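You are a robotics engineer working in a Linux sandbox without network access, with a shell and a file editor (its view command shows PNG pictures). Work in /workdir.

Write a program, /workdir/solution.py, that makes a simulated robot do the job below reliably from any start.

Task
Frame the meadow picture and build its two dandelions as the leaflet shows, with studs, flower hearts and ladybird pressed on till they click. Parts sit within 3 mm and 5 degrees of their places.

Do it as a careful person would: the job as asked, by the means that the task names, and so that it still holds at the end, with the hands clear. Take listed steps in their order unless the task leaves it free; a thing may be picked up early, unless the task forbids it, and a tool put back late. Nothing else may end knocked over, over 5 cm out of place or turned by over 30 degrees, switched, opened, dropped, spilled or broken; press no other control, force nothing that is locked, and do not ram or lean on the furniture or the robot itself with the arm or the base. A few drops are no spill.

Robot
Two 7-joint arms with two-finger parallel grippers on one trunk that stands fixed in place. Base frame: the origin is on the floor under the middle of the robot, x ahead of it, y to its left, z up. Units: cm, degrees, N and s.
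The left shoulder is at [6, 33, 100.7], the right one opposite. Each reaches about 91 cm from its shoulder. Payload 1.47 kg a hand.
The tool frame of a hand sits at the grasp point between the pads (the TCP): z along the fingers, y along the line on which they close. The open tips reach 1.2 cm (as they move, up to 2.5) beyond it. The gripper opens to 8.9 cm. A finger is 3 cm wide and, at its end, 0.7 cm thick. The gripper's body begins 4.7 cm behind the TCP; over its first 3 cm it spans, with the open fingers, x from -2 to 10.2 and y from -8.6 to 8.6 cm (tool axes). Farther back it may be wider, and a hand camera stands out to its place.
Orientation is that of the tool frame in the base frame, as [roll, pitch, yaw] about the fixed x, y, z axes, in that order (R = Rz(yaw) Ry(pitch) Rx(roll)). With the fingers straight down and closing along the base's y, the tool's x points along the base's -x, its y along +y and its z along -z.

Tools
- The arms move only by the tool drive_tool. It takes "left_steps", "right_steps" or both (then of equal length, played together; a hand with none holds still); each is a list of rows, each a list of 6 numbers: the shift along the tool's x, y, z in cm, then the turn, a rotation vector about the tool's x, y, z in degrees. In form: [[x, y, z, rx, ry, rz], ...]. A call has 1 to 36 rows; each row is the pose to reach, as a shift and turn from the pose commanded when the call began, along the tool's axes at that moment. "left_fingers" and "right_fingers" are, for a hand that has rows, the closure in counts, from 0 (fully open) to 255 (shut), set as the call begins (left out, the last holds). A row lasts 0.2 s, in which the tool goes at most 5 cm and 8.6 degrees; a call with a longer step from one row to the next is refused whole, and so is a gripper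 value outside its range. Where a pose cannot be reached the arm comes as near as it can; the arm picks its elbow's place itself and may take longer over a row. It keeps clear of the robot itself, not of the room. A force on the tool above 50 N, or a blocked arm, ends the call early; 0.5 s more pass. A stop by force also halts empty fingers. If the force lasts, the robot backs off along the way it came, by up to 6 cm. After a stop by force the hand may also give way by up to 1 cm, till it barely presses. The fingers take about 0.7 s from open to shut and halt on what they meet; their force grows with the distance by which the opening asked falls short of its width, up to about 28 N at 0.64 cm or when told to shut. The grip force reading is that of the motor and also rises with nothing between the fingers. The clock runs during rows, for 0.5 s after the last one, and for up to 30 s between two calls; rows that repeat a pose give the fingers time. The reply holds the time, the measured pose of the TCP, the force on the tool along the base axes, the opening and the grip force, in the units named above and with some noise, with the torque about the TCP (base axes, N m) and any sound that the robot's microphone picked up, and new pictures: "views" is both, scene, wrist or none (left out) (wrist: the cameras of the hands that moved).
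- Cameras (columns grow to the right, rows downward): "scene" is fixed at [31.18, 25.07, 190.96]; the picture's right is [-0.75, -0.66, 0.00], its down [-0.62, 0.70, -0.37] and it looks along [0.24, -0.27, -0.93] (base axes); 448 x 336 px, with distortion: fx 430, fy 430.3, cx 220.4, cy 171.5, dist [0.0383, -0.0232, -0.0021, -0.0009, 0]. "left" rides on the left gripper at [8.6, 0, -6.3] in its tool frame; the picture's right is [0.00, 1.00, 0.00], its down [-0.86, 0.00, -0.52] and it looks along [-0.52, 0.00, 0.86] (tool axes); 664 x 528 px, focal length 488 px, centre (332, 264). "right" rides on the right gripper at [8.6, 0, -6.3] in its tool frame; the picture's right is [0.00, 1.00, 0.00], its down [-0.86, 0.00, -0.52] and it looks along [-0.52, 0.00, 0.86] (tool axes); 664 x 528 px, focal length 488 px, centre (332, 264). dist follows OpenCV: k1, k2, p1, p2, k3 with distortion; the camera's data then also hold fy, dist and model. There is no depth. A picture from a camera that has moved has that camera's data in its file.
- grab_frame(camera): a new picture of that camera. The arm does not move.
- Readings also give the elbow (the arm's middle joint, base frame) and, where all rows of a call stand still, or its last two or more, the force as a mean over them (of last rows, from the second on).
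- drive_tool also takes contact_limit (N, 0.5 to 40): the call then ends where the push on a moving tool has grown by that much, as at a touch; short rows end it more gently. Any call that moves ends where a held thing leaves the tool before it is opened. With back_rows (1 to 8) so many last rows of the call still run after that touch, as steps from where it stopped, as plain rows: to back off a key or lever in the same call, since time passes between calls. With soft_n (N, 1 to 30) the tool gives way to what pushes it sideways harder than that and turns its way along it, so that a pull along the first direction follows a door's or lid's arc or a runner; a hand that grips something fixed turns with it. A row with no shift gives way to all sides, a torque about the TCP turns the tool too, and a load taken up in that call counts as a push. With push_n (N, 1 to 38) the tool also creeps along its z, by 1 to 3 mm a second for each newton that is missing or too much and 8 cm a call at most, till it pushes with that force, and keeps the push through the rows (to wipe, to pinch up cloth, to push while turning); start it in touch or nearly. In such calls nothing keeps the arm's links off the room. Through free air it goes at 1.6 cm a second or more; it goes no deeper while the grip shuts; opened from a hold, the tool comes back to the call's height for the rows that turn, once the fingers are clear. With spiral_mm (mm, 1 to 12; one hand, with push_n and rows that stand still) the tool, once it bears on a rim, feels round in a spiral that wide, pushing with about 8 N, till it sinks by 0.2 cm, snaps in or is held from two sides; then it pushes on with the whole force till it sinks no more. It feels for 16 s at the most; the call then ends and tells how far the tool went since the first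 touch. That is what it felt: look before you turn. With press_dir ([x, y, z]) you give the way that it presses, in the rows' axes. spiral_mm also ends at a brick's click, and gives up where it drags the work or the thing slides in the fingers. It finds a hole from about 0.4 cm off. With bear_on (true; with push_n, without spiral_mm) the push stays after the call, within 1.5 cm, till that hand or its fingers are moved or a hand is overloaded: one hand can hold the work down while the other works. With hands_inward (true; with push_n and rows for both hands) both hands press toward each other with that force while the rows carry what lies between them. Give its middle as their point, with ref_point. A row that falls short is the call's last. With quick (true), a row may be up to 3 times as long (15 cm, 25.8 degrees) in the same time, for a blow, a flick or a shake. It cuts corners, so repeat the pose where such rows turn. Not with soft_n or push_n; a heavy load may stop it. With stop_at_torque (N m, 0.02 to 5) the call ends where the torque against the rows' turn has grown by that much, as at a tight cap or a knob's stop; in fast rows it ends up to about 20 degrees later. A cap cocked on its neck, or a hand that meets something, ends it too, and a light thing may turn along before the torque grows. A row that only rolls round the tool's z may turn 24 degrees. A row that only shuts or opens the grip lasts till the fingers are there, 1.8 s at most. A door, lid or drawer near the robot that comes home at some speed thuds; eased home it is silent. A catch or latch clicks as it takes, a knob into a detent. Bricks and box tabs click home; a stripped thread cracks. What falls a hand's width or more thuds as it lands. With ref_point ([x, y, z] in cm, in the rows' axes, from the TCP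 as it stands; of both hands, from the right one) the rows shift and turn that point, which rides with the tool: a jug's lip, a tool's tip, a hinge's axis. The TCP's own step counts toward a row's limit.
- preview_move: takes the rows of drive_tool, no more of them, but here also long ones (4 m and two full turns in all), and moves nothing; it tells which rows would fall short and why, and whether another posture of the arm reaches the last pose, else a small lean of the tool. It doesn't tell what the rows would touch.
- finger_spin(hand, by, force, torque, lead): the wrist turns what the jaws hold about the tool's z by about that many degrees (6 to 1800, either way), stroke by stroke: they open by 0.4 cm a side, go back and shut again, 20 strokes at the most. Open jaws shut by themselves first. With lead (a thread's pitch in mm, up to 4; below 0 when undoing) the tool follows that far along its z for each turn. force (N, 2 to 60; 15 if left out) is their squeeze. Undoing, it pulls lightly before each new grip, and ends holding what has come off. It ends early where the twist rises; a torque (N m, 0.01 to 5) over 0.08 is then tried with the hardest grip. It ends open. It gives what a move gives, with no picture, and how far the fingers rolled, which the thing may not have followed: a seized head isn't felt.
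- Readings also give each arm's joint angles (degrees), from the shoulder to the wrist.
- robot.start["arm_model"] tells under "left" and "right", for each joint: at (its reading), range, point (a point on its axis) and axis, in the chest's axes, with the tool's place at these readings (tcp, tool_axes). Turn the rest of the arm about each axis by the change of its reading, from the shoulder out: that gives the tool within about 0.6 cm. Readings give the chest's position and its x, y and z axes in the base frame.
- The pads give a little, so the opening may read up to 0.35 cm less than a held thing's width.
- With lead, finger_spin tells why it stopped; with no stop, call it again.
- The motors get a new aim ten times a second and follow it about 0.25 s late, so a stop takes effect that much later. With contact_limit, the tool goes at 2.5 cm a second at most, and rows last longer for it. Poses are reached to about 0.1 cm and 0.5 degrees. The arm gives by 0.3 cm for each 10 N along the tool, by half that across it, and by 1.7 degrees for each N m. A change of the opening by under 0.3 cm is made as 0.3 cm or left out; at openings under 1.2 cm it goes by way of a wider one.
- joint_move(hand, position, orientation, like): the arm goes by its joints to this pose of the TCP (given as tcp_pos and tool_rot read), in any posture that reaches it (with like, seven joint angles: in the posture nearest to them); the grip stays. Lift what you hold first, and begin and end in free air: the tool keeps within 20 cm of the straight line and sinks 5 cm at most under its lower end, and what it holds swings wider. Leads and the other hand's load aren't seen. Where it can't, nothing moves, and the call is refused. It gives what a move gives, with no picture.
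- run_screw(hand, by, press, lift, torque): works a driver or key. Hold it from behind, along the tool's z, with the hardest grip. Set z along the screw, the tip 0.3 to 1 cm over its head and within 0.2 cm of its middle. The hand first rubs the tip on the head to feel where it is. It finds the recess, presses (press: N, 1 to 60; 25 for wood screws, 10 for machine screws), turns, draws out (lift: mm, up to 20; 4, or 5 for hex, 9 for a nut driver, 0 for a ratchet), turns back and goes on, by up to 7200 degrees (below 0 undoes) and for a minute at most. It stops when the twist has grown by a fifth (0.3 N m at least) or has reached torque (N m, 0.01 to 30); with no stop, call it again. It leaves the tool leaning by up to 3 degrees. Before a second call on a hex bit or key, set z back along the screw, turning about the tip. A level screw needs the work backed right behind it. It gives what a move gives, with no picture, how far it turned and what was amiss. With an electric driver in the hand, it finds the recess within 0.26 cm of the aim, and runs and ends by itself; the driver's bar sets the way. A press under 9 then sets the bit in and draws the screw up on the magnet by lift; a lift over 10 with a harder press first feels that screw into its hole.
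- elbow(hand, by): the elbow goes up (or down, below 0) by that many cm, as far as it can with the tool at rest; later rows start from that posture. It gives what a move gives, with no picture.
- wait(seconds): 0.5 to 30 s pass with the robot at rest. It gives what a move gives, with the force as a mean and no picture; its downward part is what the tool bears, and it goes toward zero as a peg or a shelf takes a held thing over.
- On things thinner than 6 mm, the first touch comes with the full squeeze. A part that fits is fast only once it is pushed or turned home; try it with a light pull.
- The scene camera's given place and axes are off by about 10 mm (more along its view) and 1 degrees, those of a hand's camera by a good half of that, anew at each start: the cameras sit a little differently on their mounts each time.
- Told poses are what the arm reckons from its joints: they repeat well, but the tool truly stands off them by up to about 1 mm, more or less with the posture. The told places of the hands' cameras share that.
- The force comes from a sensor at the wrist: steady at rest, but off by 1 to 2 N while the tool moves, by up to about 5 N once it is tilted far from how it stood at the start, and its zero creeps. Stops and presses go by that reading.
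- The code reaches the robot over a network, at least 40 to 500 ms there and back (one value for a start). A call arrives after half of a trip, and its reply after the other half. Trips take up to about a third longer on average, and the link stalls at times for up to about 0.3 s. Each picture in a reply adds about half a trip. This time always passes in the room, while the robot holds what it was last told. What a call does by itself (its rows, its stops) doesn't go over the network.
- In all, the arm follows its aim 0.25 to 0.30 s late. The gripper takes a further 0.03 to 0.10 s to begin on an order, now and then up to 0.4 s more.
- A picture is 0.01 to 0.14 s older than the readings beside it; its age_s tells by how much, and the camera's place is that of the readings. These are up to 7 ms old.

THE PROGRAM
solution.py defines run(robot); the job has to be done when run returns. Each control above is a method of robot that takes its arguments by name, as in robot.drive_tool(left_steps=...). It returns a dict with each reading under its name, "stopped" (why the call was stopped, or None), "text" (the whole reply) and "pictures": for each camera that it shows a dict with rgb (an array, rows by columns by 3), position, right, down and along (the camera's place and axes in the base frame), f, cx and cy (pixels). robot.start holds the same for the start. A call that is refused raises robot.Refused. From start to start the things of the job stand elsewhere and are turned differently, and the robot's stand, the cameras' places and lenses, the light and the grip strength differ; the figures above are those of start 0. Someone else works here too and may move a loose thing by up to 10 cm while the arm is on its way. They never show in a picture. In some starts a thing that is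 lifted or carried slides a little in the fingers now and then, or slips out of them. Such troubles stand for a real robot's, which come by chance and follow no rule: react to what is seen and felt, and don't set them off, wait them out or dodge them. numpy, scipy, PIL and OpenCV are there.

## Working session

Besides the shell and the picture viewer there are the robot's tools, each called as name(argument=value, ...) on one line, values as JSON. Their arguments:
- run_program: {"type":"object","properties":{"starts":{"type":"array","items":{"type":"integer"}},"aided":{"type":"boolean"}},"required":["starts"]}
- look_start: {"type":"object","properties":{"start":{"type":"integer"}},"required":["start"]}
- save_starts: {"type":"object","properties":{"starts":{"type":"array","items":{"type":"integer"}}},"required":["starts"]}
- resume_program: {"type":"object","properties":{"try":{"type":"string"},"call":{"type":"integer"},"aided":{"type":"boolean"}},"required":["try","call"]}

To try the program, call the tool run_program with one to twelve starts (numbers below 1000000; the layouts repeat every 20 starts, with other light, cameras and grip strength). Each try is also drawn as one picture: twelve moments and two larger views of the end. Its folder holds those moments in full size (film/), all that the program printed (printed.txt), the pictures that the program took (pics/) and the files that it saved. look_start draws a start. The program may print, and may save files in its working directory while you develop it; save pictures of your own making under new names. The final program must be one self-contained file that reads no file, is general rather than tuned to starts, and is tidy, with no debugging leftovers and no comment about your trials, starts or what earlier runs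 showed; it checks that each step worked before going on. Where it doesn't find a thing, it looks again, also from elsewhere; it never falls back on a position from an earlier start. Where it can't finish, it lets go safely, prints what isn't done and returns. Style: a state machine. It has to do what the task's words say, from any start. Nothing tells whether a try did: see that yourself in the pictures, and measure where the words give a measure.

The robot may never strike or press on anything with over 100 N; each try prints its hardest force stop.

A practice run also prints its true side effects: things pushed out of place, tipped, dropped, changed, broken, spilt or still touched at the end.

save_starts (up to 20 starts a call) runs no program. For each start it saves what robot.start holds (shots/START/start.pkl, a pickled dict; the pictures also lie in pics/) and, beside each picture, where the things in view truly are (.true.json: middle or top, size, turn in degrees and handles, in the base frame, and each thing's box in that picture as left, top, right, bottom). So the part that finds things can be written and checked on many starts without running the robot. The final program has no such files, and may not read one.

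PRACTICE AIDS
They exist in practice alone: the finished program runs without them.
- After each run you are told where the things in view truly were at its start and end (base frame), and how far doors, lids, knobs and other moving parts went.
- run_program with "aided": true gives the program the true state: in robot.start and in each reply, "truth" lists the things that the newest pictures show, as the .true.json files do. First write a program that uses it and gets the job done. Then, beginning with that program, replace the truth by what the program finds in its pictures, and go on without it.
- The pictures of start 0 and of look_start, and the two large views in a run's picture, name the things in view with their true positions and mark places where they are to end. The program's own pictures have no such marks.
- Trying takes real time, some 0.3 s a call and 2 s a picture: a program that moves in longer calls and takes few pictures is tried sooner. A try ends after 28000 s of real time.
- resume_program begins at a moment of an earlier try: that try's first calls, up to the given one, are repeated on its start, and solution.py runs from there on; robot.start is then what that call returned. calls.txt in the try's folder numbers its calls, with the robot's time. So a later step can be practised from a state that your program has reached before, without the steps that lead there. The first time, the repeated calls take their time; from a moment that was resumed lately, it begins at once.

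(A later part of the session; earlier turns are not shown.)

```bash
cd /workdir; cat src/c_view.py src/d_hand.py
```

```text
# ---------------------------------------------------------------- pictures

class View:
    """A hand camera's picture, with the poses of camera and tool."""

    def __init__(self, hand, picture):
        self.hand, self.width = hand, hand.width
        self.rgb = np.asarray(picture["rgb"], np.uint8)
        self.size = np.array(self.rgb.shape[1::-1])
        self.focal, self.centre = picture["f"], np.array([picture["cx"], picture["cy"]])
        self.tool = placed(camera_pose(picture) @ inv(hand.mount), at(hand.pose))
        self.told = self.tool @ hand.mount

    @property
    def pose(self):
        return self.told @ self.hand.camera_error

    def project(self, points):
        seen = apply(inv(self.pose), points)
        return seen[..., :2] / np.maximum(seen[..., 2:], 0.1) * self.focal + self.centre

    def inside(self, pixels, border=4):
        return ((pixels > border) & (pixels < self.size - 1 - border)).all(-1)

    @cached_property
    def smooth(self):
        return cv2.GaussianBlur(self.rgb.astype(np.float32), None, 1.0)

    @cached_property
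    def tints(self):
        """The colours against those of the table nearby."""
        logs = np.log(self.smooth + 8)
        base = np.log(self.hand.table_colour + 8)
        for _ in range(2):
            bare = is_bare(tint(logs - base))
            base = np.median(logs[bare], axis=0) if bare.any() else base
        sums = np.dstack([logs * bare[..., None], bare]).astype(np.float32)[::4, ::4]
        sums = cv2.GaussianBlur(sums, None, 12) + 0.02 * np.r_[base, 1] * (bare.mean() + 0.01)
        sums = cv2.resize(sums, tuple(self.size))
        return tint(logs - sums[..., :3] / sums[..., 3:])

    def share(self, test, points, cover):
        """The mean of a test of the tints at the shown ones of these points; NaN if few are."""
        pixels = self.project(points[self.shows(points, cover)])
        return test(sample(self.tints, pixels[None])).mean() if len(pixels) > 3 else np.nan

    def fingers(self):
        return finger_shape(self.width).cover(self.tool, 0.12 + self.hand.doubt)

    def shows(self, points, cover):
        """Which points are in the picture and behind neither the fingers nor the cover."""
        seen = self.inside(self.project(points))
        for solid, pose, grow in self.fingers() + cover:
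            back = inv(pose)
            seen[seen] = ~solid.hides(apply(back, points[seen]), apply(back, at(self.pose)), grow)
        return seen

    def mask(self, cover, margin):
        """The pixels that the cover takes up, and a margin of pixels round them."""
        mask = np.zeros(self.rgb.shape[:2], np.uint8)
        for solid, pose, _ in cover:
            outline = self.project(apply(pose, solid.points)).clip(-5000, 5000)
            cv2.fillConvexPoly(mask, cv2.convexHull(outline.astype(np.int32)), 1)
        return cv2.dilate(mask, np.ones((3, 3)), iterations=int(margin)) > 0

    def contour(self, shape, pose, cover, count=500):
        """Points on the visible edges of a shape, and the edges' normals in the picture."""
        ends = apply(pose, shape.edges(apply(inv(pose), at(self.pose))))
        ends = ends[(apply(inv(self.pose), ends)[..., 2] > 1).any(1)]
        along = np.diff(self.project(ends), axis=1)[:, 0]
        length = np.clip(norm(along, axis=1), 1e-6, 1200)
        run = np.r_[0, np.cumsum(length)]
        spacing = np.clip(run[-1] / count, 1.5, 6)
        stops = np.arange(spacing / 2, run[-1], spacing)
        edge = np.searchsorted(run, stops) - 1
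        share = ((stops - run[edge]) / length[edge])[:, None]
        points = ends[edge, 0] * (1 - share) + ends[edge, 1] * share
        step = ends[edge, 1] - ends[edge, 0]
        along = self.project(points + 1e-3 * step) - self.project(points)
        normals = along[:, ::-1] * (-1, 1) / (norm(along, axis=1)[:, None] + 1e-12)
        seen = self.shows(points, shape.cover(pose) + cover)
        return points[seen], normals[seen]

    def flow(self, points, twists, origin):
        """How the points' pixels move for one unit of each twist (shift, turn) about origin."""
        spin = np.radians(twists[:, 3:])
        moves = twists[:, None, :3] + np.cross(spin[:, None], points - origin)
        return (self.project(points + 1e-3 * moves) - self.project(points)) * 1e3

    @cached_property
    def edge_fields(self):
        """Structure tensors of the colour gradient against the local brightness, by blur."""
        fields = {}
        for blur in (3, 1.5):
            image = cv2.GaussianBlur(self.rgb.astype(np.float32), None, blur)
            level = cv2.GaussianBlur(image, None, 4) + 14
            dv, du = [g * blur / level for g in np.gradient(image, axis=(0, 1))]
            fields[blur] = np.stack([du * du, du * dv, dv * dv], -1).sum(2)
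        return fields

    def nearest_edges(self, pixels, normals, reach):
        """The offset along each normal to the likeliest edge, and whether there is one."""
        if not len(pixels):
            return np.zeros(0), np.zeros(0, bool)
        offsets = np.arange(-reach - 3, reach + 3.01, 0.5)
        line = pixels[:, None] + offsets[:, None] * normals[:, None]
        aside = (normals[:, ::-1] * (1, -1))[:, None]
        profile = np.mean([sample(self.rgb, line + k * aside) for k in (-1.5, 0, 1.5)], axis=0)
        slope = 2 * gaussian_filter1d(profile, 1.8, axis=1, order=1)
        strength = norm(slope / (profile.mean(1, keepdims=True) + 14), axis=2)
        before, here, after = strength[:, 5:-7], strength[:, 6:-6], strength[:, 7:-5]
        peak = (here >= before) & (here > after) & (here > 0.025)
        best = (peak * np.sqrt(here) * np.exp(-(offsets[6:-6] / reach) ** 2)).argmax(1)
        before, here, after, peak = (a[np.arange(len(best)), best]
                                     for a in (before, here, after, peak))
        between = 0.25 * (before - after) / np.minimum(before - 2 * here + after, -1e-9)
        return np.where(peak, offsets[6:-6][best] + between, 0), peak


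def sample(image, pixels):
    return cv2.remap(image.astype(np.float32), pixels.astype(np.float32), None, cv2.INTER_LINEAR,
                     borderMode=cv2.BORDER_REPLICATE)


def tint(logs):
    """Redness, blueness and lightness from the logarithm of a ratio of colours."""
    red, green, blue = np.moveaxis(logs, -1, 0)
    return np.stack([red - green, np.exp(blue - green), green], -1)


def is_bare(tints):
    """Where the tints are those of the table, lit or in shadow."""
    red, blue, light = np.moveaxis(tints, -1, 0)
    dark = np.clip(-light, 0, 1)
    return ((red > -0.3) & (red < 0.1 + 0.08 * dark) & (light > -1.3)
            & (blue > 0.85 - 0.35 * dark) & (blue < 1.3))


def camera_pose(picture):
    axes = np.c_[picture["right"], picture["down"], picture["along"]]
    return frame(picture["position"], Rotation.from_matrix(axes).as_rotvec(degrees=True))


def freedoms(shifts=(), turns=(), pivot=(0, 0, 0)):
    """Twists, each as long as the doubt along it."""
    return np.array([np.r_[s, 0, 0, 0] for s in shifts]
                    + [np.r_[np.cross(pivot, np.radians(t)), t] for t in turns])


def twisted(pose, twist, origin):
    return frame(origin + twist[:3], twist[3:]) @ frame(-origin) @ pose


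def search(view, shape, pose, free, cover):
    """Coarse fit: the pose within the freedoms whose contour lies best on the picture's edges."""
    points, normals = view.contour(shape, pose, cover)
    if len(points) < 8:
        return pose
    every = len(points) // 300 + 1
    blanks = apply(pose, np.reshape(shape.blanks, (-1, 3)))
    points = np.vstack([points[::every], blanks])
    nu, nv = np.vstack([normals[::every], np.zeros((len(blanks), 2))]).T
    edge = np.hypot(nu, nv) > 0
    weights = np.where(edge, 1 / edge.sum(), -0.7 / max(len(blanks), 1))
    pixels, flow = view.project(points), view.flow(points, free, at(pose))
    chance = np.random.default_rng(0)
    parents = np.zeros((1, len(free)))
    for spread, blur, count in ((1.1, 3, 2500), (0.35, 3, 1200), (0.15, 1.5, 1200), (0.05, 1.5, 600)):
        trials = np.vstack([parents, parents[chance.integers(len(parents), size=count)]
                            + spread * chance.normal(size=(count, len(free)))])
        u, v = np.moveaxis(np.rint(pixels + np.tensordot(trials, flow, 1)).astype(int)
                           .clip(0, view.size - 1), -1, 0)
        uu, uv, vv = np.moveaxis(view.edge_fields[blur][v, u], -1, 0)
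        across = np.maximum(uu * nu * nu + 2 * uv * nu * nv + vv * nv * nv, 0)
        along = np.sqrt(np.maximum(uu + vv - across, 0))
        strength = np.where(edge, np.maximum(np.sqrt(across) - along, 0), along)
        score = strength / (strength + 0.08) @ weights - 0.004 * (trials ** 2).sum(1)
        parents = trials[np.argsort(-score)[:12]]
    return twisted(pose, parents[0] @ free, at(pose))


def edge_rows(view, shape, pose, cover, reach):
    """The contour's points, normals, offsets to the picture's edges and robust weights."""
    points, normals = view.contour(shape, pose, cover)
    offsets, found = view.nearest_edges(view.project(points), normals, reach)
    return points, normals, offsets, found / (1 + (2.5 * offsets / reach) ** 2) ** 2


def refine(views, shape, pose, free, cover, reaches=(5, 3, 2, 2), expected=None):
    """Fine fit. Gives the pose and the share of its contour that lies on edges."""
    expected = pose if expected is None else expected
    origin = at(expected)
    change = pose @ inv(expected)
    amounts = np.r_[apply(change, origin) - origin, turn_of(change)] @ np.linalg.pinv(free)
    for reach in reaches:
        rows = []
        for view in views:
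            points, normals, offsets, weights = edge_rows(view, shape, pose, cover, reach)
            rows.append((np.sum(view.flow(points, free, at(pose)) * normals, axis=2), offsets, weights))
        rates, offsets, weights = (np.hstack(column) for column in zip(*rows))
        if len(offsets) < 8:
            return pose, 0.0
        weights = weights * 32 / np.sqrt(len(offsets)) / reach ** 2
        amounts += np.linalg.solve(rates * weights @ rates.T + np.eye(len(free)),
                                   rates @ (weights * offsets) - amounts)
        pose = twisted(expected, amounts @ free, origin)
    return pose, float(np.mean((weights > 0) & (np.abs(offsets) < 1.3)))


def fit(view, shape, pose, free, cover, reaches=(5, 3, 2, 2)):
    return refine([view], shape, search(view, shape, pose, free, cover), free, cover, reaches, pose)


def fit_camera(hand, views, board, table_known):
    """Fits the hand camera's mounting and the board's pose to all views at once."""
    ways = freedoms([X, Y, Z * (0.001 if table_known else 3)], [Z])
    doubt = np.array([0.6, 0.6, 1.3, 0.7, 0.7, 0.7])
    loose = freedoms([X * 0.9, Y * 0.9, Z * 0.9], [Z * 0.7])
    matches = [refine([v], BOARD, search(v, BOARD, board, loose, []), freedoms(np.eye(3), np.eye(3)),
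                      [], (6, 4, 3, 2)) for v in views]
    good = [(v, inv(v.pose) @ pose) for v, (pose, support) in zip(views, matches) if support > 0.55]
    sights = []
    for view, seen in good:
        pose = view.pose @ seen
        points, normals, offsets, weights = edge_rows(view, BOARD, pose, [], 2)
        sights.append((view, apply(inv(pose), points), normals,
                       np.sum(view.project(points) * normals, axis=1) + offsets, weights))
    for _ in range(6):
        error = np.r_[at(hand.camera_error), turn_of(hand.camera_error)]
        stiffness = np.r_[1 / doubt ** 2, np.ones(4)]
        matrix, vector = np.diag(stiffness), -stiffness * np.r_[error, np.zeros(4)]
        for view, points, normals, lines, weights in sights:
            points = apply(board, points)
            axes = view.pose[:3, :3].T
            flow = np.vstack([-view.flow(points, freedoms(axes, axes), at(view.pose)),
                              view.flow(points, ways, at(board))])
            rates = np.sum(flow * normals, axis=2)
            matrix += rates * weights @ rates.T
            vector += rates @ (weights * (lines - np.sum(view.project(points) * normals, axis=1)))
        step = np.linalg.solve(matrix, vector)
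        hand.camera_error = hand.camera_error @ frame(step[:3], step[3:6])
        board = twisted(board, step[6:] @ ways, at(board))
    misses = [np.average(np.abs(lines - np.sum(view.project(apply(board, points)) * normals, 1)),
                         weights=weights) for view, points, normals, lines, weights in sights]
    log("cal", misses, at(board), yaw_of(board), at(hand.camera_error))
    if len(misses) < len(views) - 1 or max(misses) > 1.2:
        raise Trouble("the pictures of the board don't agree")
    return board


def ladybird_facing(view, pose):
    """The ladybird's pose, turned so that its seam, spots and head lie as in the picture."""
    arc, angle = np.radians(np.arange(5, 80, 6))[:, None], np.radians(np.arange(360))
    x, y = 1.1 * np.cos(arc) * np.cos(angle), 1.1 * np.cos(arc) * np.sin(angle)
    z = np.broadcast_to(1 + 0.57 * np.sin(arc), x.shape)
    spots = np.minimum(np.hypot(abs(x) - 0.36, abs(y) - 0.5), np.hypot(x, abs(y) - 0.97) + (z < 1.1))
    black = (spots < 0.17) | (abs(y) < 0.045)
    points = apply(pose, np.dstack([x, y, z]))
    normals = np.dstack([x, y, (z - 1) * (1.1 / 0.57) ** 2]) @ pose[:3, :3].T
    rays = at(view.pose) - points
    facing = np.sum(normals * rays, axis=2) / norm(normals, axis=2) / norm(rays, axis=2)
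    seen = (facing > 0.3) & view.shows(points.reshape(-1, 3), []).reshape(x.shape)
    if seen.sum() < 100:
        return pose
    red = sample(view.rgb[..., 0], view.project(points))
    dark = np.clip(1 - red / (np.median(red[seen]) + 1), 0, 1)
    weights = seen * facing * np.cos(arc) * (dark - 0.35)
    pose = pose @ flat((0, 0, 0), max(range(-90, 90),
                                      key=lambda k: np.sum(weights * np.roll(black, k, axis=1))))
    eye = apply(inv(pose), at(view.pose))
    if abs(eye[0]) < abs(eye[1]):
        return pose
    near_end = lattice([(1.1 * np.sign(eye[0]),) * 2, (-0.25, 0.25), (0.5, 0.7)], 0.1)
    end, body = (np.median(sample(view.tints[..., 0], view.project(p[None])))
                 for p in (apply(pose, near_end), points[seen]))
    return pose if (end < 0.55 * body) == (eye[0] > 0) else pose @ flat((0, 0, 0), 180)


def held_pose(view, kind, grip):
    """The held part's pose, which may have slid or pivoted between the pads; or None."""
    expected, side = view.tool @ grip, view.tool[:3, 1]
    ray = at(view.tool) - at(view.pose)
    ray, across = ray / norm(ray), np.cross(ray, side) / norm(ray)
    if kind.is_rail:
        length, _, up = expected[:3, :3].T
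        free = freedoms([length * 0.3, side * 0.15, up * 0.15], [side * 3, up * 0.4, length * 0.5],
                        at(view.tool) - at(expected))
    else:
        free = freedoms([across * 0.3, side * 0.06, ray * 0.01], [side / 2])
    pose, support = fit(view, kind.shape, expected, free, [])
    slid = kind.clicks and abs(across @ (at(pose) - at(expected))) > 0.17
    if slid or support < 0.8:
        free = np.vstack([free, freedoms([ray * 0.1])]) if slid else free
        pose, support = fit(view, kind.shape, pose, free, [])
    log("grip", support, at(inv(view.tool) @ pose) - at(grip), turn_of(inv(view.tool @ grip) @ pose))
    if support < 0.6:
        return None
    if kind.is_rail:
        return refine([view], Shape(marks=kind.shape.marks), pose, freedoms([length * 0.05]), [], (3, 2))[0]
    return ladybird_facing(view, pose) if kind is LADYBIRD else pose


# ---------------------------------------------------------------- maps

class Grid:
    """The table's plane as an array: rows along x, columns along y."""
    CORNER, SPAN = np.array([14.0, -85.0]), (100, 160)

    def __init__(self, per_cm):
        self.per_cm = per_cm
        self.shape = tuple(int(s * per_cm) for s in self.SPAN)
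        self.xy = self.place(np.moveaxis(np.indices(self.shape), 0, -1))

    def place(self, cells):
        return self.CORNER + np.asarray(cells) / self.per_cm

    def cells(self, points):
        cells = np.rint((np.asarray(points)[..., :2] - self.CORNER) * self.per_cm).astype(int)
        return cells.clip(0, np.array(self.shape) - 1)

    def read(self, array, points):
        cells = self.cells(points)
        return array[cells[..., 0], cells[..., 1]]

    def stamp(self, points, margin=0.0):
        """The cells under the points' convex hull, or within the margin of it."""
        mask = np.zeros(self.shape, np.uint8)
        outline = cv2.convexHull(np.ascontiguousarray(self.cells(points)[:, ::-1], np.int32))
        cv2.polylines(mask, [outline], True, 1, max(1, round(2 * margin * self.per_cm)))
        return cv2.fillConvexPoly(mask, outline, 1) > 0

    def disc(self, radius, size=0):
        reach = int(np.ceil(max(radius, size) * self.per_cm))
        return np.hypot(*np.indices((2 * reach + 1,) * 2) - reach) <= radius * self.per_cm + 0.1

    def oblong(self, half, yaw, size):
        reach = int(size * self.per_cm)
        x, y = (np.indices((2 * reach + 1,) * 2) - reach) / self.per_cm
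        c, s = np.cos(np.radians(yaw)), np.sin(np.radians(yaw))
        return (np.abs(x * c + y * s) <= half[0]) & (np.abs(y * c - x * s) <= half[1])

    def morph(self, array, operation, radius):
        return cv2.morphologyEx(array.astype(np.float32), operation,
                                self.disc(radius).astype(np.uint8)).astype(array.dtype)

    def from_above(self, view, z, cover=()):
        """The pixel of each cell on the level z, and whether the view shows it."""
        pixels = view.project(np.dstack([self.xy, np.full(self.shape, z)]))
        hidden = view.mask(view.fingers(), 6 + 50 * view.hand.doubt) | view.mask(cover, 2)
        return pixels, view.inside(pixels, 2) & (sample(hidden, pixels) < 0.5)


COARSE, FINE = Grid(2), Grid(4)


def mean_under(values, seen, kernel, least):
    """The mean of the seen values under a kernel, NaN where too little of it is seen."""
    kernel = kernel.astype(np.float32) / kernel.sum()
    total, share = np.moveaxis(cv2.filter2D(np.dstack([values * seen, seen]).astype(np.float32), -1,
                                            kernel, borderType=cv2.BORDER_CONSTANT), -1, 0)
    return np.where(share > least, total / np.maximum(share, least), np.nan)


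def spot_board(view, shape, levels, cover):
    """The board's pose by its warm-coloured border, checked on its edges; or None."""
    best = (0.2, None)
    for z in levels:
        pixels, seen = COARSE.from_above(view, z + PANEL_TOP, cover)
        if seen.sum() < 1000:
            continue
        colours = sample(view.smooth, pixels)
        warmth = (colours[..., 0] - colours[..., 2]) / np.median(colours[seen][:, 1])
        for yaw in range(-30, 31, 5):
            outer, edge, window, core = (COARSE.oblong((10 + d, 13 + d), yaw, 19)
                                         for d in (1.6, 0, -2.7, -4.3))
            score = np.nan_to_num(mean_under(warmth, seen, edge & ~window, 0.7) - np.maximum(
                mean_under(warmth, seen, outer & ~edge, 0.5),
                mean_under(warmth, seen, window & ~core, 0.7)))
            cell = np.unravel_index(score.argmax(), score.shape)
            if score[cell] > best[0]:
                best = (score[cell], flat(np.r_[COARSE.place(cell), z], yaw))
    if best[1] is None:
        return None
    free = freedoms([X * 0.6, Y * 0.6, (at(best[1]) - at(view.pose)) * 0.05], [Z * 2.5])
    pose = fit(view, shape, best[1], free, cover)[0]
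    pose, support = refine([view], shape, pose, np.vstack([free, freedoms(turns=[X, Y])]), cover)
    return flat(at(pose), yaw_of(pose)) if support > 0.6 else None

# ---------------------------------------------------------------- hands

FULL_OPENING, HAND_LENGTH, WRIST_OFFSET = 8.9, 24.65, 7.6
UPPER_ARM, FOREARM, ARM_LENGTH = 29.8, 35.1, 63.6
ELBOW_HOUSING = lattice([(-4, 4), (-13.5, 13.5), (0, 0)], 30)


class Trouble(Exception):
    """A step did not go as it should."""


class Stopped(Trouble):
    """The robot ended a move early."""


class BoardMoved(Trouble):
    """The board has to be found anew."""


def tip_reach(width):
    """How far the fingertips stand beyond the TCP at this opening."""
    return np.sqrt(5.5 ** 2 - (width / 2 - 0.893) ** 2) - 3.004


def finger_boxes(width):
    """Pad, bracket and knuckle of both fingers as ranges along the tool's x, y and z."""
    tip = tip_reach(width)
    sizes = ((1.5, 0, 0.72, 0, 4.0), (0.95, 0.72, 1.45, 0.65, 4.0), (1.6, 0, 4.2, 3.8, 8.0))
    return [((-x, x), (side * (width / 2 + y0), side * (width / 2 + y1)), (tip - z1, tip - z0))
            for x, y0, y1, z0, z1 in sizes for side in (1, -1)]


@cache
def finger_shape(width):
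    return Shape([box(*ranges) for ranges in finger_boxes(width)])


@cache
def hand_points(width):
    """Points all over the fingers, the gripper's body, the wrist and the camera."""
    fingers = [lattice(ranges, step) for ranges, step
               in zip(finger_boxes(width), (0.55, 0.55, 0.8, 0.8, 1.5, 1.5))]
    bulk = [lattice(ranges, 2.5) for ranges in (((-2, 2), (-6.5, 6.5), (-8, -5.5)),
                                                ((-3.8, 3.8), (-6.5, 6.5), (-17, -8)),
                                                ((-5, 5), (-5, 5), (-30, -17)),
                                                ((7, 11.3), (-1.5, 1.5), (-9.5, -5.3)))]
    return np.vstack(fingers + bulk)


class Hand:
    """One arm with its gripper and camera."""

    def __init__(self, robot, name):
        self.robot, self.name = robot, name
        self.side = 1 if name == "left" else -1
        self.model = robot.start["arm_model"][name]
        self.chest = np.array(robot.start["chest position"])
        self.shoulder = self.chest + self.model["point"][0]
        self.read(robot.start)
        self.aim = self.pose
        self.mount = inv(self.pose) @ camera_pose(robot.start["pictures"][name])
        self.parking = self.upright((44, 32 * self.side, 120), self.mirrored(90))
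        self.clicked = False
        self.forget_camera()

    def forget_camera(self):
        self.camera_error, self.doubt = np.eye(4), 0.5
        self.table = self.table_colour = None

    def read(self, reply):
        turn = Rotation.from_euler("xyz", reply[self.name + "_tool_rot"], degrees=True)
        self.pose = frame(reply[self.name + "_tcp_pos"], turn.as_rotvec(degrees=True))
        self.width = reply[self.name + "_width"]
        self.force = np.array(reply[self.name + "_ft_force"])
        self.joints = np.array(reply[self.name + "_joint angles"])

    def outward(self, place):
        return bearing(np.asarray(place)[:2] - self.shoulder[:2])

    def wind(self, pose):
        """The hand's yaw from the outward direction; the last joint can't pass 0 or 360."""
        return (yaw_of(pose @ FINGERS_DOWN) - self.outward(at(pose))) % 360

    def mirrored(self, wind):
        """This hand's counterpart of a wind of the right hand."""
        return wind if self.side < 0 else 360 - wind

    def holds(self, kind):
        return -0.35 < self.width - kind.width < 0.3

    def wrist(self, pose):
        """The line from the shoulder to the wrist."""
        arm = at(pose) - HAND_LENGTH * pose[:3, 2] - self.shoulder
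        across = arm - (arm @ pose[:3, 2]) * pose[:3, 2]
        return arm - WRIST_OFFSET * across / norm(across)

    def spare(self, pose):
        """By how many cm the pose is within reach; negative if it is not."""
        if not 16 <= self.wind(pose) <= 344:
            return -100.0
        stretch = norm(self.wrist(pose))
        return min(ARM_LENGTH - stretch, stretch - 20, self.side * at(pose)[1] + 22)

    def first_in_reach(self, *poses):
        return next((pose for pose in poses if self.spare(pose) > 0), poses[-1])

    def body(self, pose, width):
        """Points all over the hand at this pose, and round the elbow's housing."""
        wrist = self.wrist(pose)
        span = norm(wrist)
        bend = (UPPER_ARM ** 2 + span ** 2 - FOREARM ** 2) / (2 * UPPER_ARM * span)
        rise = np.arcsin(wrist[2] / span) + np.arccos(np.clip(bend, -1, 1))
        elbow = UPPER_ARM * np.array([np.cos(rise), 0, np.sin(rise)])
        housing = apply(flat(self.shoulder, bearing(wrist)), elbow + ELBOW_HOUSING)
        return np.vstack([apply(pose, hand_points(round(width, 1))), housing])

    def upright(self, place, wind=180):
        return tool_pose(place, self.outward(place) + wind)

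    def kinematics(self, joints):
        """The tool's pose at these joint angles, and its rates of change with them."""
        model, pose, screws = self.model, frame(self.chest), []
        for point, axis, angle in zip(model["point"], model["axis"], joints - model["at"]):
            screws.append((apply(pose, point), pose[:3, :3] @ axis))
            pose = pose @ frame(point, np.multiply(axis, angle)) @ frame(np.negative(point))
        axes = Rotation.from_matrix(np.transpose(model["tool_axes"]))
        pose = pose @ frame(model["tcp"], axes.as_rotvec(degrees=True))
        return pose, np.array([np.r_[np.radians(np.cross(axis, at(pose) - point)), axis]
                               for point, axis in screws]).T

    def posture(self, pose):
        """Joint angles for the pose with the elbow up, neither swung in nor out."""
        joints = np.array([-self.side * self.outward(at(pose)), 15, 0, 95, 0, 60,
                           self.side * (self.wind(pose) - 180)])
        for _ in range(8):
            reached, rates = self.kinematics(joints)
            rates[:, 2] = 0
            miss = np.r_[at(pose) - at(reached), turn_of(pose @ inv(reached))]
            step = np.linalg.solve(rates.T @ rates + 1e-3 * np.eye(7), rates.T @ miss)
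            joints += step / max(1, np.abs(step).max() / 25)
        return joints

    def between(self, start, goal, step, turn_step):
        """Poses on the straight way to the goal, turning the way that the last joint can."""
        ends = np.array([np.r_[at(p), self.wind(p) + self.outward(at(p)), lean_of(p @ FINGERS_DOWN)]
                         for p in (start, goal)])
        change = ends[1] - ends[0]
        turn = abs(change[3]) + norm(change[4:])
        count = int(np.ceil(max(norm(change[:3]) / step, turn / turn_step, 1e-3)))
        states = ends[0] + np.outer(np.arange(1, count + 1) / count, change)
        return [tool_pose(state[:3], state[3], state[4:]) for state in states]

    def swing(self, goal, stride=25):
        """Goes through free air by the joints, so that the elbow stays up."""
        if goal is None:
            raise Trouble("the pose is out of reach")
        for pose in self.between(self.aim, goal, stride, 400):
            angles = Rotation.from_matrix(pose[:3, :3]).as_euler("xyz", degrees=True)
            reply = self.robot.joint_move(hand=self.name, position=at(pose).tolist(),
                                          orientation=angles.tolist(),
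                                          like=self.posture(pose).tolist())
            self.read(reply)
            self.aim = self.pose if reply["stopped"] else pose
            if reply["stopped"]:
                raise Stopped(reply["stopped"])

    def drive(self, poses, opening=None, **options):
        """One call of drive_tool through these poses; gives its reply."""
        steps = [inv(self.aim) @ pose for pose in poses]
        options[self.name + "_steps"] = [np.r_[at(s), turn_of(s)].round(4).tolist() for s in steps]
        if opening is not None:
            counts = np.clip(round(255 * (1 - opening / FULL_OPENING)), 0, 255)
            options[self.name + "_fingers"] = int(counts)
        reply = self.robot.drive_tool(**options)
        self.read(reply)
        self.clicked |= any(sound in str(reply.get("heard")) for sound in ("snap", "click"))
        stopped = reply["stopped"] or ""
        if "as much as was asked" in stopped:
            way = at(poses[-1]) - at(self.aim)
            self.aim = shifted(self.aim, way * (way @ (at(self.pose) - at(self.aim))) / (way @ way))
        elif stopped or norm(at(self.pose) - at(poses[-1])) > 1.5:
            self.aim = self.pose
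            if "spiral_mm" not in options:
                raise Stopped(stopped or "the arm fell short")
        else:
            self.aim = poses[-1]
        return reply

    def move(self, *goals, opening=None):
        """Goes straight from one goal nearby to the next."""
        poses = [self.aim]
        for goal in goals:
            poses += self.between(poses[-1], goal, 2, 6)
        self.drive(poses[1:], opening)

    def feel(self, goal, limit, step=0.4):
        """Goes straight toward the goal; tells whether it met something on the way."""
        step = max(step, norm(at(goal) - at(self.aim)) / 34)
        reply = self.drive(self.between(self.aim, goal, step, 4), contact_limit=limit)
        return bool(reply["stopped"])

    def spiral(self):
        """Feels round for the peg on whose tip the held part bears."""
        self.drive([self.aim] * 2, push_n=5, spiral_mm=4, press_dir=(-self.aim[2, :3]).tolist())
        self.aim = self.pose

    def grip(self, opening):
        self.drive([self.aim] * 3, opening)

    def look(self):
        reply = self.drive([self.aim], views="wrist")
        return View(self, reply["pictures"][self.name])

    def viewpoint(self, target, distance, wind):
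        """A reachable pose from which the camera looks at the target, or None."""
        outward = self.outward(target)
        axis = flat((0, 0, 0), outward)[:3, 1]
        for lean in range(0, 50, 5):
            pose = tool_pose((0, 0, 0), outward + wind, -lean * axis)
            sight = apply(pose @ self.mount, np.array([0, -0.06, 1]) * distance)
            pose = shifted(pose, target - sight)
            if self.spare(pose) > 0.5:
                return pose
        return None
```

```bash
cd /workdir; cat src/e_scene.py src/f_plan.py
```

```text
# ---------------------------------------------------------------- the scene

@dataclass(eq=False)
class Part:
    kind: Kind
    pose: np.ndarray
    votes: Counter = field(default_factory=Counter)    # how well each kind has fitted it so far

    def cover(self, grow=0.03):
        return self.kind.shape.cover(self.pose, grow)

    def footprint(self, margin=0.0):
        return FINE.stamp(apply(self.pose, self.kind.shape.points), margin)

    def distance(self, place):
        """How far a place lies outside the part, seen from above."""
        x, y, _ = apply(inv(self.pose), np.r_[place[:2], at(self.pose)[2]])
        straight = (self.kind.length - self.kind.width) / 2
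        return np.hypot(max(abs(x) - straight, 0), y) - self.kind.width / 2

    def gap(self, board):
        """About how far the part lies from the board."""
        points = apply(inv(board) @ self.pose, self.kind.skin)
        return (np.abs(points) - BOARD.points.max(0))[:, :2].max(1).min()

    def overlaps(self, other):
        return min(self.distance(at(other.pose)) - other.kind.width / 2,
                   other.distance(at(self.pose)) - self.kind.width / 2) < -0.6

    def coloured(self, view, points, cover):
        """How much these points of the part's frame have its colour in the picture."""
        return view.share(self.kind.likeness, apply(self.pose, points), cover)

    def striped(self, view, cover):
        """Whether a rail shows the gilt strip of its upper side."""
        half, top = self.kind.length / 2 - 3.5, self.kind.height
        lines = [apply(self.pose, lattice([(-half, half), (y, y), (top, top)], 0.5))
                 for y in (-0.65, -0.1, 0, 0.1, 0.65)]
        light = [view.share(lambda tints: tints[..., 2], line, cover) for line in lines]
        return max(light[1:4]) - max(light[0], light[4]) > 0.17

    def sized(self, view, cover):
        """How well the part's outline parts the bare table from the rest."""
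        kind, half = self.kind, self.kind.length / 2
        if kind.is_rail:
            beyond = [lattice([(x, x), (-0.8, 0.8), (0, 0)], 0.4) for x in (half + 0.5, -half - 0.5)]
            return float(not any(self.coloured(view, end, cover + self.cover()) > 0.3 for end in beyond))
        around = view.share(is_bare, apply(self.pose, circle(half + 0.3, 0)), cover + self.cover(0.2))
        return around - view.share(is_bare, apply(self.pose, circle(half - 0.35, 0.5)), cover)

    def measure(self, view, cover):
        """The part as it is fitted to the picture, or None if edges, size or colour don't agree."""
        kind = self.kind
        free = freedoms([X / 2, Y / 2], [2 * Z]) if kind.is_rail else freedoms([X / 4, Y / 4])
        pose, support = fit(view, kind.shape, self.pose, free, cover)
        part = Part(kind, ladybird_facing(view, pose) if kind is LADYBIRD else pose)
        size, colour = part.sized(view, cover), part.coloured(view, kind.skin, cover)
        part.votes[kind] = support * size * (2 if kind.is_rail else colour)
        part.support = (support, size, colour)
        shaped = support * size > (0.72 if kind.is_rail else 0.55)
        return part if shaped and colour > (0.02 if self.votes else 0.15) else None


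def spot_round_parts(view, z, cover):
    """Patches of each round kind's colour and size."""
    pixels, seen = FINE.from_above(view, z + 0.75, cover)
    tints = sample(view.tints, pixels)
    for kind in (k for k in KINDS if not k.is_rail):
        like, radius = kind.likeness(tints), kind.width / 2
        around = FINE.disc(radius + 1.1) & ~FINE.disc(radius + 0.45, radius + 1.1)
        score = np.nan_to_num(mean_under(like, seen, FINE.disc(0.85 * radius), 0.95)
                              - mean_under(like, seen, around, 0.75))
        peaks = (score > 0.25) & (score == FINE.morph(score, cv2.MORPH_DILATE, 1.2))
        for cell in np.argwhere(peaks):
            yield Part(kind, flat(np.r_[FINE.place(cell), z]))


def spot_rails(view, z, cover):
    """Strips of the rails' colour that end where a rail would."""
    pixels, seen = COARSE.from_above(view, z + 1.6, cover)
    like = np.where(seen, LONG_RAIL.likeness(sample(view.tints, pixels)) > 0.2, np.nan)
    middles = COARSE.xy[COARSE.morph(like == 1, cv2.MORPH_OPEN, 0.5)]
    middles = middles[::len(middles) // 2500 + 1]
    turns = [flat((0, 0, 0), yaw) for yaw in range(0, 180, 3)]

    def mean_at(x, y):
        probes = lattice([x, y, (0, 0)], 2)
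        return np.transpose([COARSE.read(like, middles[:, None] + apply(turn, probes)[:, :2]).mean(1)
                             for turn in turns])

    for kind in (LONG_RAIL, SHORT_RAIL):
        half = kind.length / 2
        ends = [mean_at((x, x), (-0.5, 0.5)) for x in (half + 1.6, -half - 1.6)]
        sides = [mean_at((-5, 5), (y, y)) for y in (2.6, -2.6)]
        tips = [mean_at((x, 0.8 * x), (-0.7, 0.7)) for x in (half - 1, 1 - half)]
        body = mean_at((3 - half, half - 3), (-0.7, 0.7))
        score = np.nan_to_num((body + np.minimum(*tips)) / 2 - np.maximum(*ends)
                              - np.nan_to_num(np.fmin(*sides)))
        while score.size and score.max() > 0.7:
            best = np.argwhere(score >= score.max() - 0.02)
            near = best[norm(middles[best[:, 0]] - middles[best[0, 0]], axis=1) < 3]
            middle = middles[near[:, 0]].mean(0)
            yield Part(kind, shifted(turns[near[len(near) // 2, 1]], np.r_[middle, z]))
            score[norm(middles - middle, axis=1) < 2.5] = 0


class Scene:
    """What is known of the table: the board, the parts and the room around them."""

    def __init__(self, board):
        self.board = self.home = board
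        self.loose, self.mounted = [], []
        self.ground = np.zeros(FINE.shape, bool)

    @property
    def table(self):
        return at(self.board)[2]

    @property
    def assembly(self):
        return sum((step.shape for step in self.mounted), BOARD)

    def on_table(self, pose):
        return flat(np.r_[at(pose)[:2], self.table], yaw_of(pose))

    def footprint(self, margin=0.0, slide=(0, 0, 0)):
        """The cells under the board, and those that it passes over in a slide."""
        points = apply(self.board, BOARD.points)
        return FINE.stamp(np.vstack([points, points + slide]), margin)

    def cover(self, grow=0.1):
        return self.assembly.cover(self.board, grow)

    def table_colour(self, view):
        pixels, seen = FINE.from_above(view, self.table, self.cover())
        return np.median(sample(view.smooth, pixels)[seen & self.footprint(3)], axis=0)

    def bare_table(self, view):
        """The cells that the view shows bare and that hang together with the known table."""
        pixels, seen = FINE.from_above(view, self.table, self.cover())
        near = norm(FINE.xy - at(view.pose)[:2], axis=2) < 1.5 * (at(view.pose)[2] - self.table)
        cells = FINE.morph(seen & near & is_bare(sample(view.tints, pixels)), cv2.MORPH_OPEN, 0.5)
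        labels = cv2.connectedComponents(cells.astype(np.uint8))[1]
        return cells & np.isin(labels, labels[cells & (self.ground | self.footprint(1.5))])

    def observe(self, view):
        """Brings the map of the table and of the loose parts up to date; gives the parts seen."""
        cells, cover = self.bare_table(view), self.cover()
        self.ground |= cells | self.footprint(1)
        known = [part for part in self.loose if cells[part.footprint()].mean() < 0.4]
        taken = self.footprint(1.5) | np.any([part.footprint(0.5) for part in known], axis=0)

        def amid_table(guess):
            around = guess.footprint(1.9) & ~guess.footprint(0.4)
            return cells[around].sum() > max(0.45 * (around & ~taken).sum(), 0.2 * around.sum())

        def measured(guesses):
            parts = (guess.measure(view, cover + [c for p in known if not p.overlaps(guess) for c in p.cover()])
                     for guess in guesses)
            return [part for part in parts if part]

        found = measured(filter(amid_table, [*spot_rails(view, self.table, cover),
                                             *spot_round_parts(view, self.table, cover)]))
        found += measured(p for p in self.loose if not any(p.kind is q.kind and p.overlaps(q) for q in found)
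                          and view.shows(apply(p.pose, p.kind.skin), cover).sum() > (6 if p.kind.is_rail else 30))
        rivals = [[other.votes for other in found + known if other.overlaps(part)] for part in found]
        for part, votes in zip(found, [sum(votes, Counter()) for votes in rivals]):
            part.votes = votes
        self.loose = []
        for part in sorted(found + known, key=lambda p: -p.votes[p.kind]):
            if not any(part.overlaps(other) for other in self.loose):
                self.loose.append(part)
        return [part for part in found if part in self.loose]

    def locate_board(self, view, cover=()):
        """Fits the board to a picture, in the end without its parts, which have play."""
        free = freedoms([X * 0.3, Y * 0.3, Z * 0.06], [Z])
        board, support = fit(view, self.assembly, self.board, free, list(cover))
        if support < 0.4:
            raise BoardMoved("the board is not where it was")
        parts = sum((step.shape for step in self.mounted), Shape()).cover(board, 0.1)
        fine, s2 = refine([view], BOARD, board, freedoms([X * 0.05, Y * 0.05], [Z * 0.25]), [*cover, *parts], (3, 2, 2))
        log("board", support, at(board) - at(self.board), yaw_of(board) - yaw_of(self.board), "bare", s2, at(fine) - at(board), yaw_of(fine) - yaw_of(board))
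        self.board = self.on_table(fine)
        return fine

    def locate_seat(self, view, step, cover):
        """The seat's pose, in the end by its own pegs."""
        board = self.locate_board(view, cover)
        rest = sum((done.shape for done in self.mounted), Shape(BOARD.solids[:2])).cover(board, 0.02)
        fine, support = fit(view, step.pegs, board, freedoms([X * 0.06, Y * 0.06]), cover + rest, (3, 2, 2))
        log("pegs", support, at(fine) - at(board))
        if support < 0.6:
            raise BoardMoved("the peg is not where it was")
        return fine @ step.seat

    def shows_mounted(self, view, step):
        """Whether the picture shows the step's part on its seat."""
        kind = step.kind
        with suppress(BoardMoved):
            self.locate_board(view, step.shape.cover(self.board, 0.3))
        seat, cover = self.board @ step.seat, self.cover(0.03)
        free = freedoms([X * 0.06, Y * 0.06], [Z * 0.2]) if kind.is_rail else freedoms(np.eye(3) * 0.1)
        pose, support = refine([view], kind.shape, seat, free, cover, (5, 3, 2) if kind.clicks else (3, 2, 2))
        part = Part(kind, pose)
        log("check", str(step), support, norm(at(pose) - at(seat)), part.coloured(view, kind.skin, cover))
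        debug(view, [(kind.shape, pose), (self.assembly, self.board)], kind.shape.cover(pose))
        if kind.is_rail:
            return support > 0.6 and part.striped(view, cover)
        if not kind.clicks:
            return support > 0.7 or part.coloured(view, kind.skin, cover) > 0.2
        turn = yaw_of(inv(seat) @ ladybird_facing(view, pose)) if kind is LADYBIRD else 0
        return support > 0.5 and norm(at(pose) - at(seat)) < 0.45 and abs(turn) < 3.5

    def missing(self):
        """The kinds of which fewer parts are known than are still needed."""
        needed = [step.kind for step in LEAFLET if step not in self.mounted]
        return [k for k in KINDS if needed.count(k) > sum(p.kind is k for p in self.loose)]

    def level_ground(self):
        """The cells of the table with nothing on them but the board and the parts."""
        return (FINE.morph(self.ground, cv2.MORPH_CLOSE, 0.4)
                | np.any([part.footprint(1.2) for part in self.loose], axis=0))

    def terrain(self):
        """How high the rest may be: low clutter, and the leaning leaflet and the walls."""
        ground = self.level_ground()
        table = FINE.morph(ground, cv2.MORPH_CLOSE, 4)
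        x, y = FINE.xy[table].T
        reached = np.arange(FINE.shape[0])[:, None] >= np.median(table.argmax(0)[table.any(0)]) + 4 * FINE.per_cm
        behind = np.maximum.accumulate(reached & ~table, axis=0)
        leaning = np.minimum(np.cumsum(behind, axis=0) / FINE.per_cm * np.tan(np.radians(62)), 26)
        walls = ((FINE.xy[..., 0] > x.max()) | (FINE.xy[..., 1] > max(y.max(), 50))
                 | (FINE.xy[..., 1] < min(y.min(), -50)))
        return self.table + 2.0 * (reached & ~ground), self.table + np.where(walls, 200, leaning)


class Relief:
    """The heights of all things over the table's plane, widened by three margins."""

    def __init__(self, scene, without=None):
        heights, tall = scene.terrain()
        things = scene.cover() + [c for p in scene.loose if p is not without for c in p.cover()]
        for solid, pose, _ in things:
            points = apply(pose, solid.points)
            heights = np.maximum(heights, FINE.stamp(points) * points[:, 2].max())
        self.levels = np.dstack([np.maximum(FINE.morph(heights, cv2.MORPH_DILATE, near),
                                            FINE.morph(tall, cv2.MORPH_DILATE, far))
                                 for near, far in ((0.25, 0.5), (0.6, 1.5), (1.2, 3))])

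    def room(self, points):
        """By how many of the margins the points stay clear of everything."""
        return int((points[:, 2:] > FINE.read(self.levels, points)).all(0).sum())


# ---------------------------------------------------------------- planning

CARRY_LEVEL, STAND_OFF, RELEASE, SQUEEZE = 6.8, 6.5, 0.8, 1.0
PITCHES = (0, -7, 7, -14, 14, -22, -30, -38, -45)
STEEPEST_MOUNT = 14


@dataclass
class Plan:
    """How a hand takes a part, and the spot to put it on; None if it goes to its seat."""
    hand: Hand
    part: Part
    pick: np.ndarray     # the tool's pose
    grip: np.ndarray     # the part's pose in the tool's frame
    opening: float
    cost: float
    spot: np.ndarray = None
    tries: int = 0
    presses: int = 0
    retaken: bool = False


@cache
def grip_of(kind, pitch, along):
    """The pose in the tool's frame of a level part that the pitched fingers hold low down."""
    side = 1 if pitch >= 0 else -1
    inset = min(1.5, 0.35 / np.tan(np.radians(2 * abs(pitch) + 0.1)))
    tool = tool_pose((0, 0, 0), 0, -pitch * Y)
    low_corner = apply(tool, (1.5 * side, 0, tip_reach(kind.width)))
    return inv(shifted(tool, (along - side * inset, 0, 0.75 if kind.is_rail else 0.17) - low_corner))


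def grasps(part, to_mount):
    """Cost, tool pose, grip and opening of each way to take a part."""
    kind = part.kind
    pitches = [pitch for pitch in PITCHES if abs(pitch) <= STEEPEST_MOUNT or not to_mount]
    if kind.is_rail:
        hole = kind.length / 2 - 1.3
        alongs = [6.5 - hole, 5 - hole, 3.5 - hole] + ([] if to_mount else [0, 3, 6])
        rolls = [0] if to_mount else [0, -6, 6, -13, 13, -20, 20]
        grips = [(0.07 * abs(pitch) + 0.14 * abs(roll) + 0.1 * abs(along) + 3 * rise,
                  grip_of(kind, pitch, along) @ frame(Z * 0.9, X * roll)
                  @ frame(-Z * (0.9 + rise + 0.02 * abs(roll))))
                 for pitch, along, roll, rise in product(pitches, alongs, rolls, (0, 0.4))]
    else:
        grips = [(0.07 * abs(pitch), grip_of(kind, pitch, 0)) for pitch in pitches]
        grips += [(1.3, grip_of(kind, 0, along)) for along in (-0.9, 0.9)]
    for turn in range(0, 360, 180 if kind.is_rail else 15):
        spin = flat((0, 0, 0), turn)
        askew = abs(wrap(turn, 180)) * (kind is LADYBIRD)
        for (cost, grip), slack in product(grips, (1.6, 0.7)):
            if askew <= 30 or not to_mount:
                yield (cost + 0.02 * askew + 1.5 * (1.6 - slack), part.pose @ spin @ inv(grip),
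                       grip @ inv(spin) if kind is LADYBIRD else grip, kind.width + slack)


def stand_off(kind, pick):
    """The pose from which the camera sees the part before the fingers go round it."""
    return pick @ frame((3 if kind.is_rail else 0, 0, -STAND_OFF))


class Planner:
    """Finds ways to take, carry and set down parts in the scene as it is now."""

    def __init__(self, scene, hands, working, failures):
        self.scene, self.hands, self.working = scene, hands, working
        self.failures = failures    # hand and wind of the grips that led to trouble
        self.relief = cache(lambda without=None: Relief(scene, without))

    def raised(self, pose, points):
        """The pose, lifted until all the points are above the board's pegs."""
        low = apply(pose, points)[:, 2].min()
        return shifted(pose, Z * max(0, self.scene.table + CARRY_LEVEL - low))

    def hover(self, hand, kind, put, grip):
        """The pose above and beside a seat from which both the held part and the peg are seen."""
        aside = (put @ grip)[:3, 1] if kind.is_rail else -put[:3, 0] * (1, 1, 0)
        if kind.is_rail:
            aside = aside * np.sign(aside @ (hand.shoulder - at(put)))
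        pose = shifted(put, aside * (2.8 if kind.is_rail else kind.width / 2))
        return self.raised(pose, at(grip)[None])

    def picks(self, part, hand, to_mount):
        """The ways in which the hand can take the part, cheapest first."""
        plans, relief = [], self.relief(part)
        for cost, tool, grip, opening in sorted(grasps(part, to_mount), key=lambda way: way[0]):
            while plans and plans[0].cost <= cost:
                yield plans.pop(0)
            outward = flat((0, 0, 0), hand.outward(at(tool)))[:3, 0]
            if tool[2, 2] > -0.95 and tool[:3, 2] @ outward < 0.6 * norm(tool[:2, 2]):
                continue
            back = stand_off(part.kind, tool)
            if all(hand.spare(pose) > 0 for pose in (tool, back, self.raised(tool, hand_points(0)))):
                room = min(relief.room(hand.body(pose, opening))
                           for pose in (tool, back, tool @ frame(-2 * Z)))
                cost += (3 - room) ** 2 * 0.3 + 0.2 * (hand is not self.working)
                cost += 0.001 * abs(hand.wind(tool) - 180)
                cost += 0.7 * sum(hand is other and abs(hand.wind(tool) - wind) < 25
                                  for other, wind in self.failures)
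                if room:
                    insort(plans, Plan(hand, part, tool, grip, opening, cost), key=lambda p: p.cost)
        yield from plans

    def put(self, plan, target):
        """The cost and the tool pose of the best way to set the part down there, or None."""
        hand, kind, ways = plan.hand, plan.part.kind, []
        for pose in kind.alike(target):
            tool = pose @ inv(plan.grip)
            poses = (shifted(tool, Z * 0.3), self.hover(hand, kind, tool, plan.grip))
            spare = min(hand.spare(pose) for pose in poses)
            outward = flat((0, 0, 0), hand.outward(at(tool)))[:3, 0]
            if spare > 0 and (tool[2, 2] < -0.95 or tool[:3, 2] @ outward > 0):
                room = min(self.relief(plan.part).room(hand.body(pose, kind.width + RELEASE))
                           for pose in poses)
                cost = (3 - room) ** 2 * 0.3 + 0.001 * abs(hand.wind(tool) - hand.wind(plan.pick))
                ways += [(cost + 0.1 * max(0, 2 - spare), tool)] if room else []
        return min(ways, key=lambda way: way[0], default=None)

    def direct(self, parts, seat):
        """The best plan that takes one of the parts straight to the seat, or None."""
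        best, puts = None, {}
        for part, hand in product(parts, self.hands):
            for plan in self.picks(part, hand, True):
                plan.cost += 0.12 * norm(at(part.pose) - at(seat))
                if best and plan.cost >= best.cost:
                    break
                key = (plan.hand, plan.grip.round(3).tobytes())
                if key not in puts:
                    puts[key] = self.put(plan, seat)
                if puts[key]:
                    plan.cost += puts[key][0]
                    best = plan if not best or plan.cost < best.cost else best
        return best

    def spots(self, part, reserved=False):
        """Poses of the part on free table, nearest first."""
        scene, kind = self.scene, part.kind
        taken = ~scene.level_ground() | scene.footprint(1) | reserved
        taken |= np.any([p.footprint() for p in scene.loose if p is not part], axis=0)
        found = []
        for yaw in range(0, 180, 30) if kind.is_rail else [yaw_of(part.pose)]:
            half = (kind.length / 2 + 1.8, kind.width / 2 + 2.2)
            kernel = FINE.oblong(half, yaw, 16) if kind.is_rail else FINE.disc(half[1])
            free = cv2.filter2D(taken.astype(np.float32), -1, kernel.astype(np.float32)) < 0.5
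            places = FINE.xy[::8, ::8][free[::8, ::8]]
            found += [flat(np.r_[xy, scene.table], yaw) for xy in places]
        return sorted(found, key=lambda pose: norm(at(pose) - at(part.pose)))

    def relay(self, parts, seat=None, reserved=False):
        """A plan that moves one of the parts to a spot from which it gets to the seat, or None."""
        plans = (next(self.picks(part, hand, False), None) for part in parts for hand in self.hands)
        for plan in sorted(filter(None, plans), key=lambda plan: plan.cost):
            kind = plan.part.kind
            for margin in (1.5, -3):
                takers = [h for h in self.hands if seat is None or reach(h, kind, seat) > margin]
                spots = (spot for spot in self.spots(plan.part, reserved)
                         if any(reach(h, kind, spot) > margin for h in takers)
                         and self.put(plan, spot))
                for plan.spot in islice(spots, 0, 24, 3):
                    if seat is None or self.direct([Part(kind, plan.spot)], seat):
                        return plan
        return None

    def slide(self, steps, stuck=()):
        """The shift of the board that best brings the seats in reach, and the parts in its way."""
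        scene, level, options = self.scene, self.scene.level_ground(), []
        prints = [(p, p.footprint(2.4 if p.kind is LONG_RAIL else 0.6)) for p in scene.loose]
        here = scene.footprint(0.6)
        takers = {}
        for step in steps:
            near = {h: max((reach(h, p.kind, p.pose) for p in scene.loose if p.kind is step.kind),
                           default=0) for h in self.hands}
            takers[step] = [h for h in self.hands if near[h] >= min(-5, max(near.values()))]
        for shift in product(np.arange(4.5, -22, -1.5), (0, -3, 3, -6, 6), [0]):
            swept = scene.footprint(0.6, shift) & ~here
            if not level[swept].all():
                continue
            blockers = [part for part, cells in prints if cells[swept].any()]
            cost = 2.5 * len(blockers) + 0.8 * any(shift) + 0.02 * norm(shift)
            board = shifted(scene.board, shift)
            cost += sum(np.interp(part.gap(board), (1.5, 3.5), (12 if part in stuck else 0.5, 0))
                        for part in scene.loose if part not in blockers)
            for step in steps:
                seat = board @ step.seat
                spare = {hand: reach(hand, step.kind, seat) for hand in self.hands}
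                cost += np.interp(max(spare[h] for h in takers[step]), (-5, -3, 0, 1.5), (1, 0.4, 0.3, 0))
                if step is steps[0]:
                    cost += 10 * max(0, 1.5 - max(spare.values()))
            options.append((cost, np.array(shift), blockers))
        return min(options, key=lambda option: option[0])[1:]

    def route(self, hand, goal, load=np.zeros((0, 3))):
        """Poses that lead the hand clear of everything to the goal, and how far it may swing at once."""
        points = np.vstack([hand_points(round(hand.width, 1)), load])
        start, end = self.raised(hand.aim, points), self.raised(goal, points)

        def like(pose, place):
            return tool_pose(place, hand.outward(place) + hand.wind(pose), lean_of(pose @ FINGERS_DOWN))

        routes = [[], [like(end, at(start))], [like(start, at(end))]]
        for z in (max(at(start)[2], at(end)[2]), self.scene.table + 30):
            hub = np.r_[at(self.scene.home)[:2] + (-18, 15 * hand.side), z]
            routes.append([like(start, hub), like(end, hub)])
        best = (0, None)
        for vias in routes:
            stops = [start, *vias, end]
            poses = [p for a, b in zip(stops, stops[1:]) for p in hand.between(a, b, 1.5, 8)]
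            rooms = [self.relief().room(np.vstack([hand.body(p, hand.width), apply(p, load)]))
                     * (hand.spare(p) > -0.6) for p in poses]
            leaving = len(list(takewhile(lambda room: room == 0, rooms[:4])))
            room = min(rooms[leaving:-1], default=3) - 0.01 * sum(r < 2 for r in rooms)
            best = max(best, (room, stops), key=lambda way: way[0])
            if room >= 2:
                break
        if best[1] is None:
            raise Trouble("no clear way for the hand")
        return best[1], 4 * best[0] + 4


def reach(hand, kind, pose):
    """By how many cm the upright hand can reach a part's grip."""
    along = kind.length / 2 - 7.8 if kind.is_rail else 0
    return max(hand.spare(hand.upright(apply(pose, (x, 0, 2.5)))) for x in {along, -along})
```

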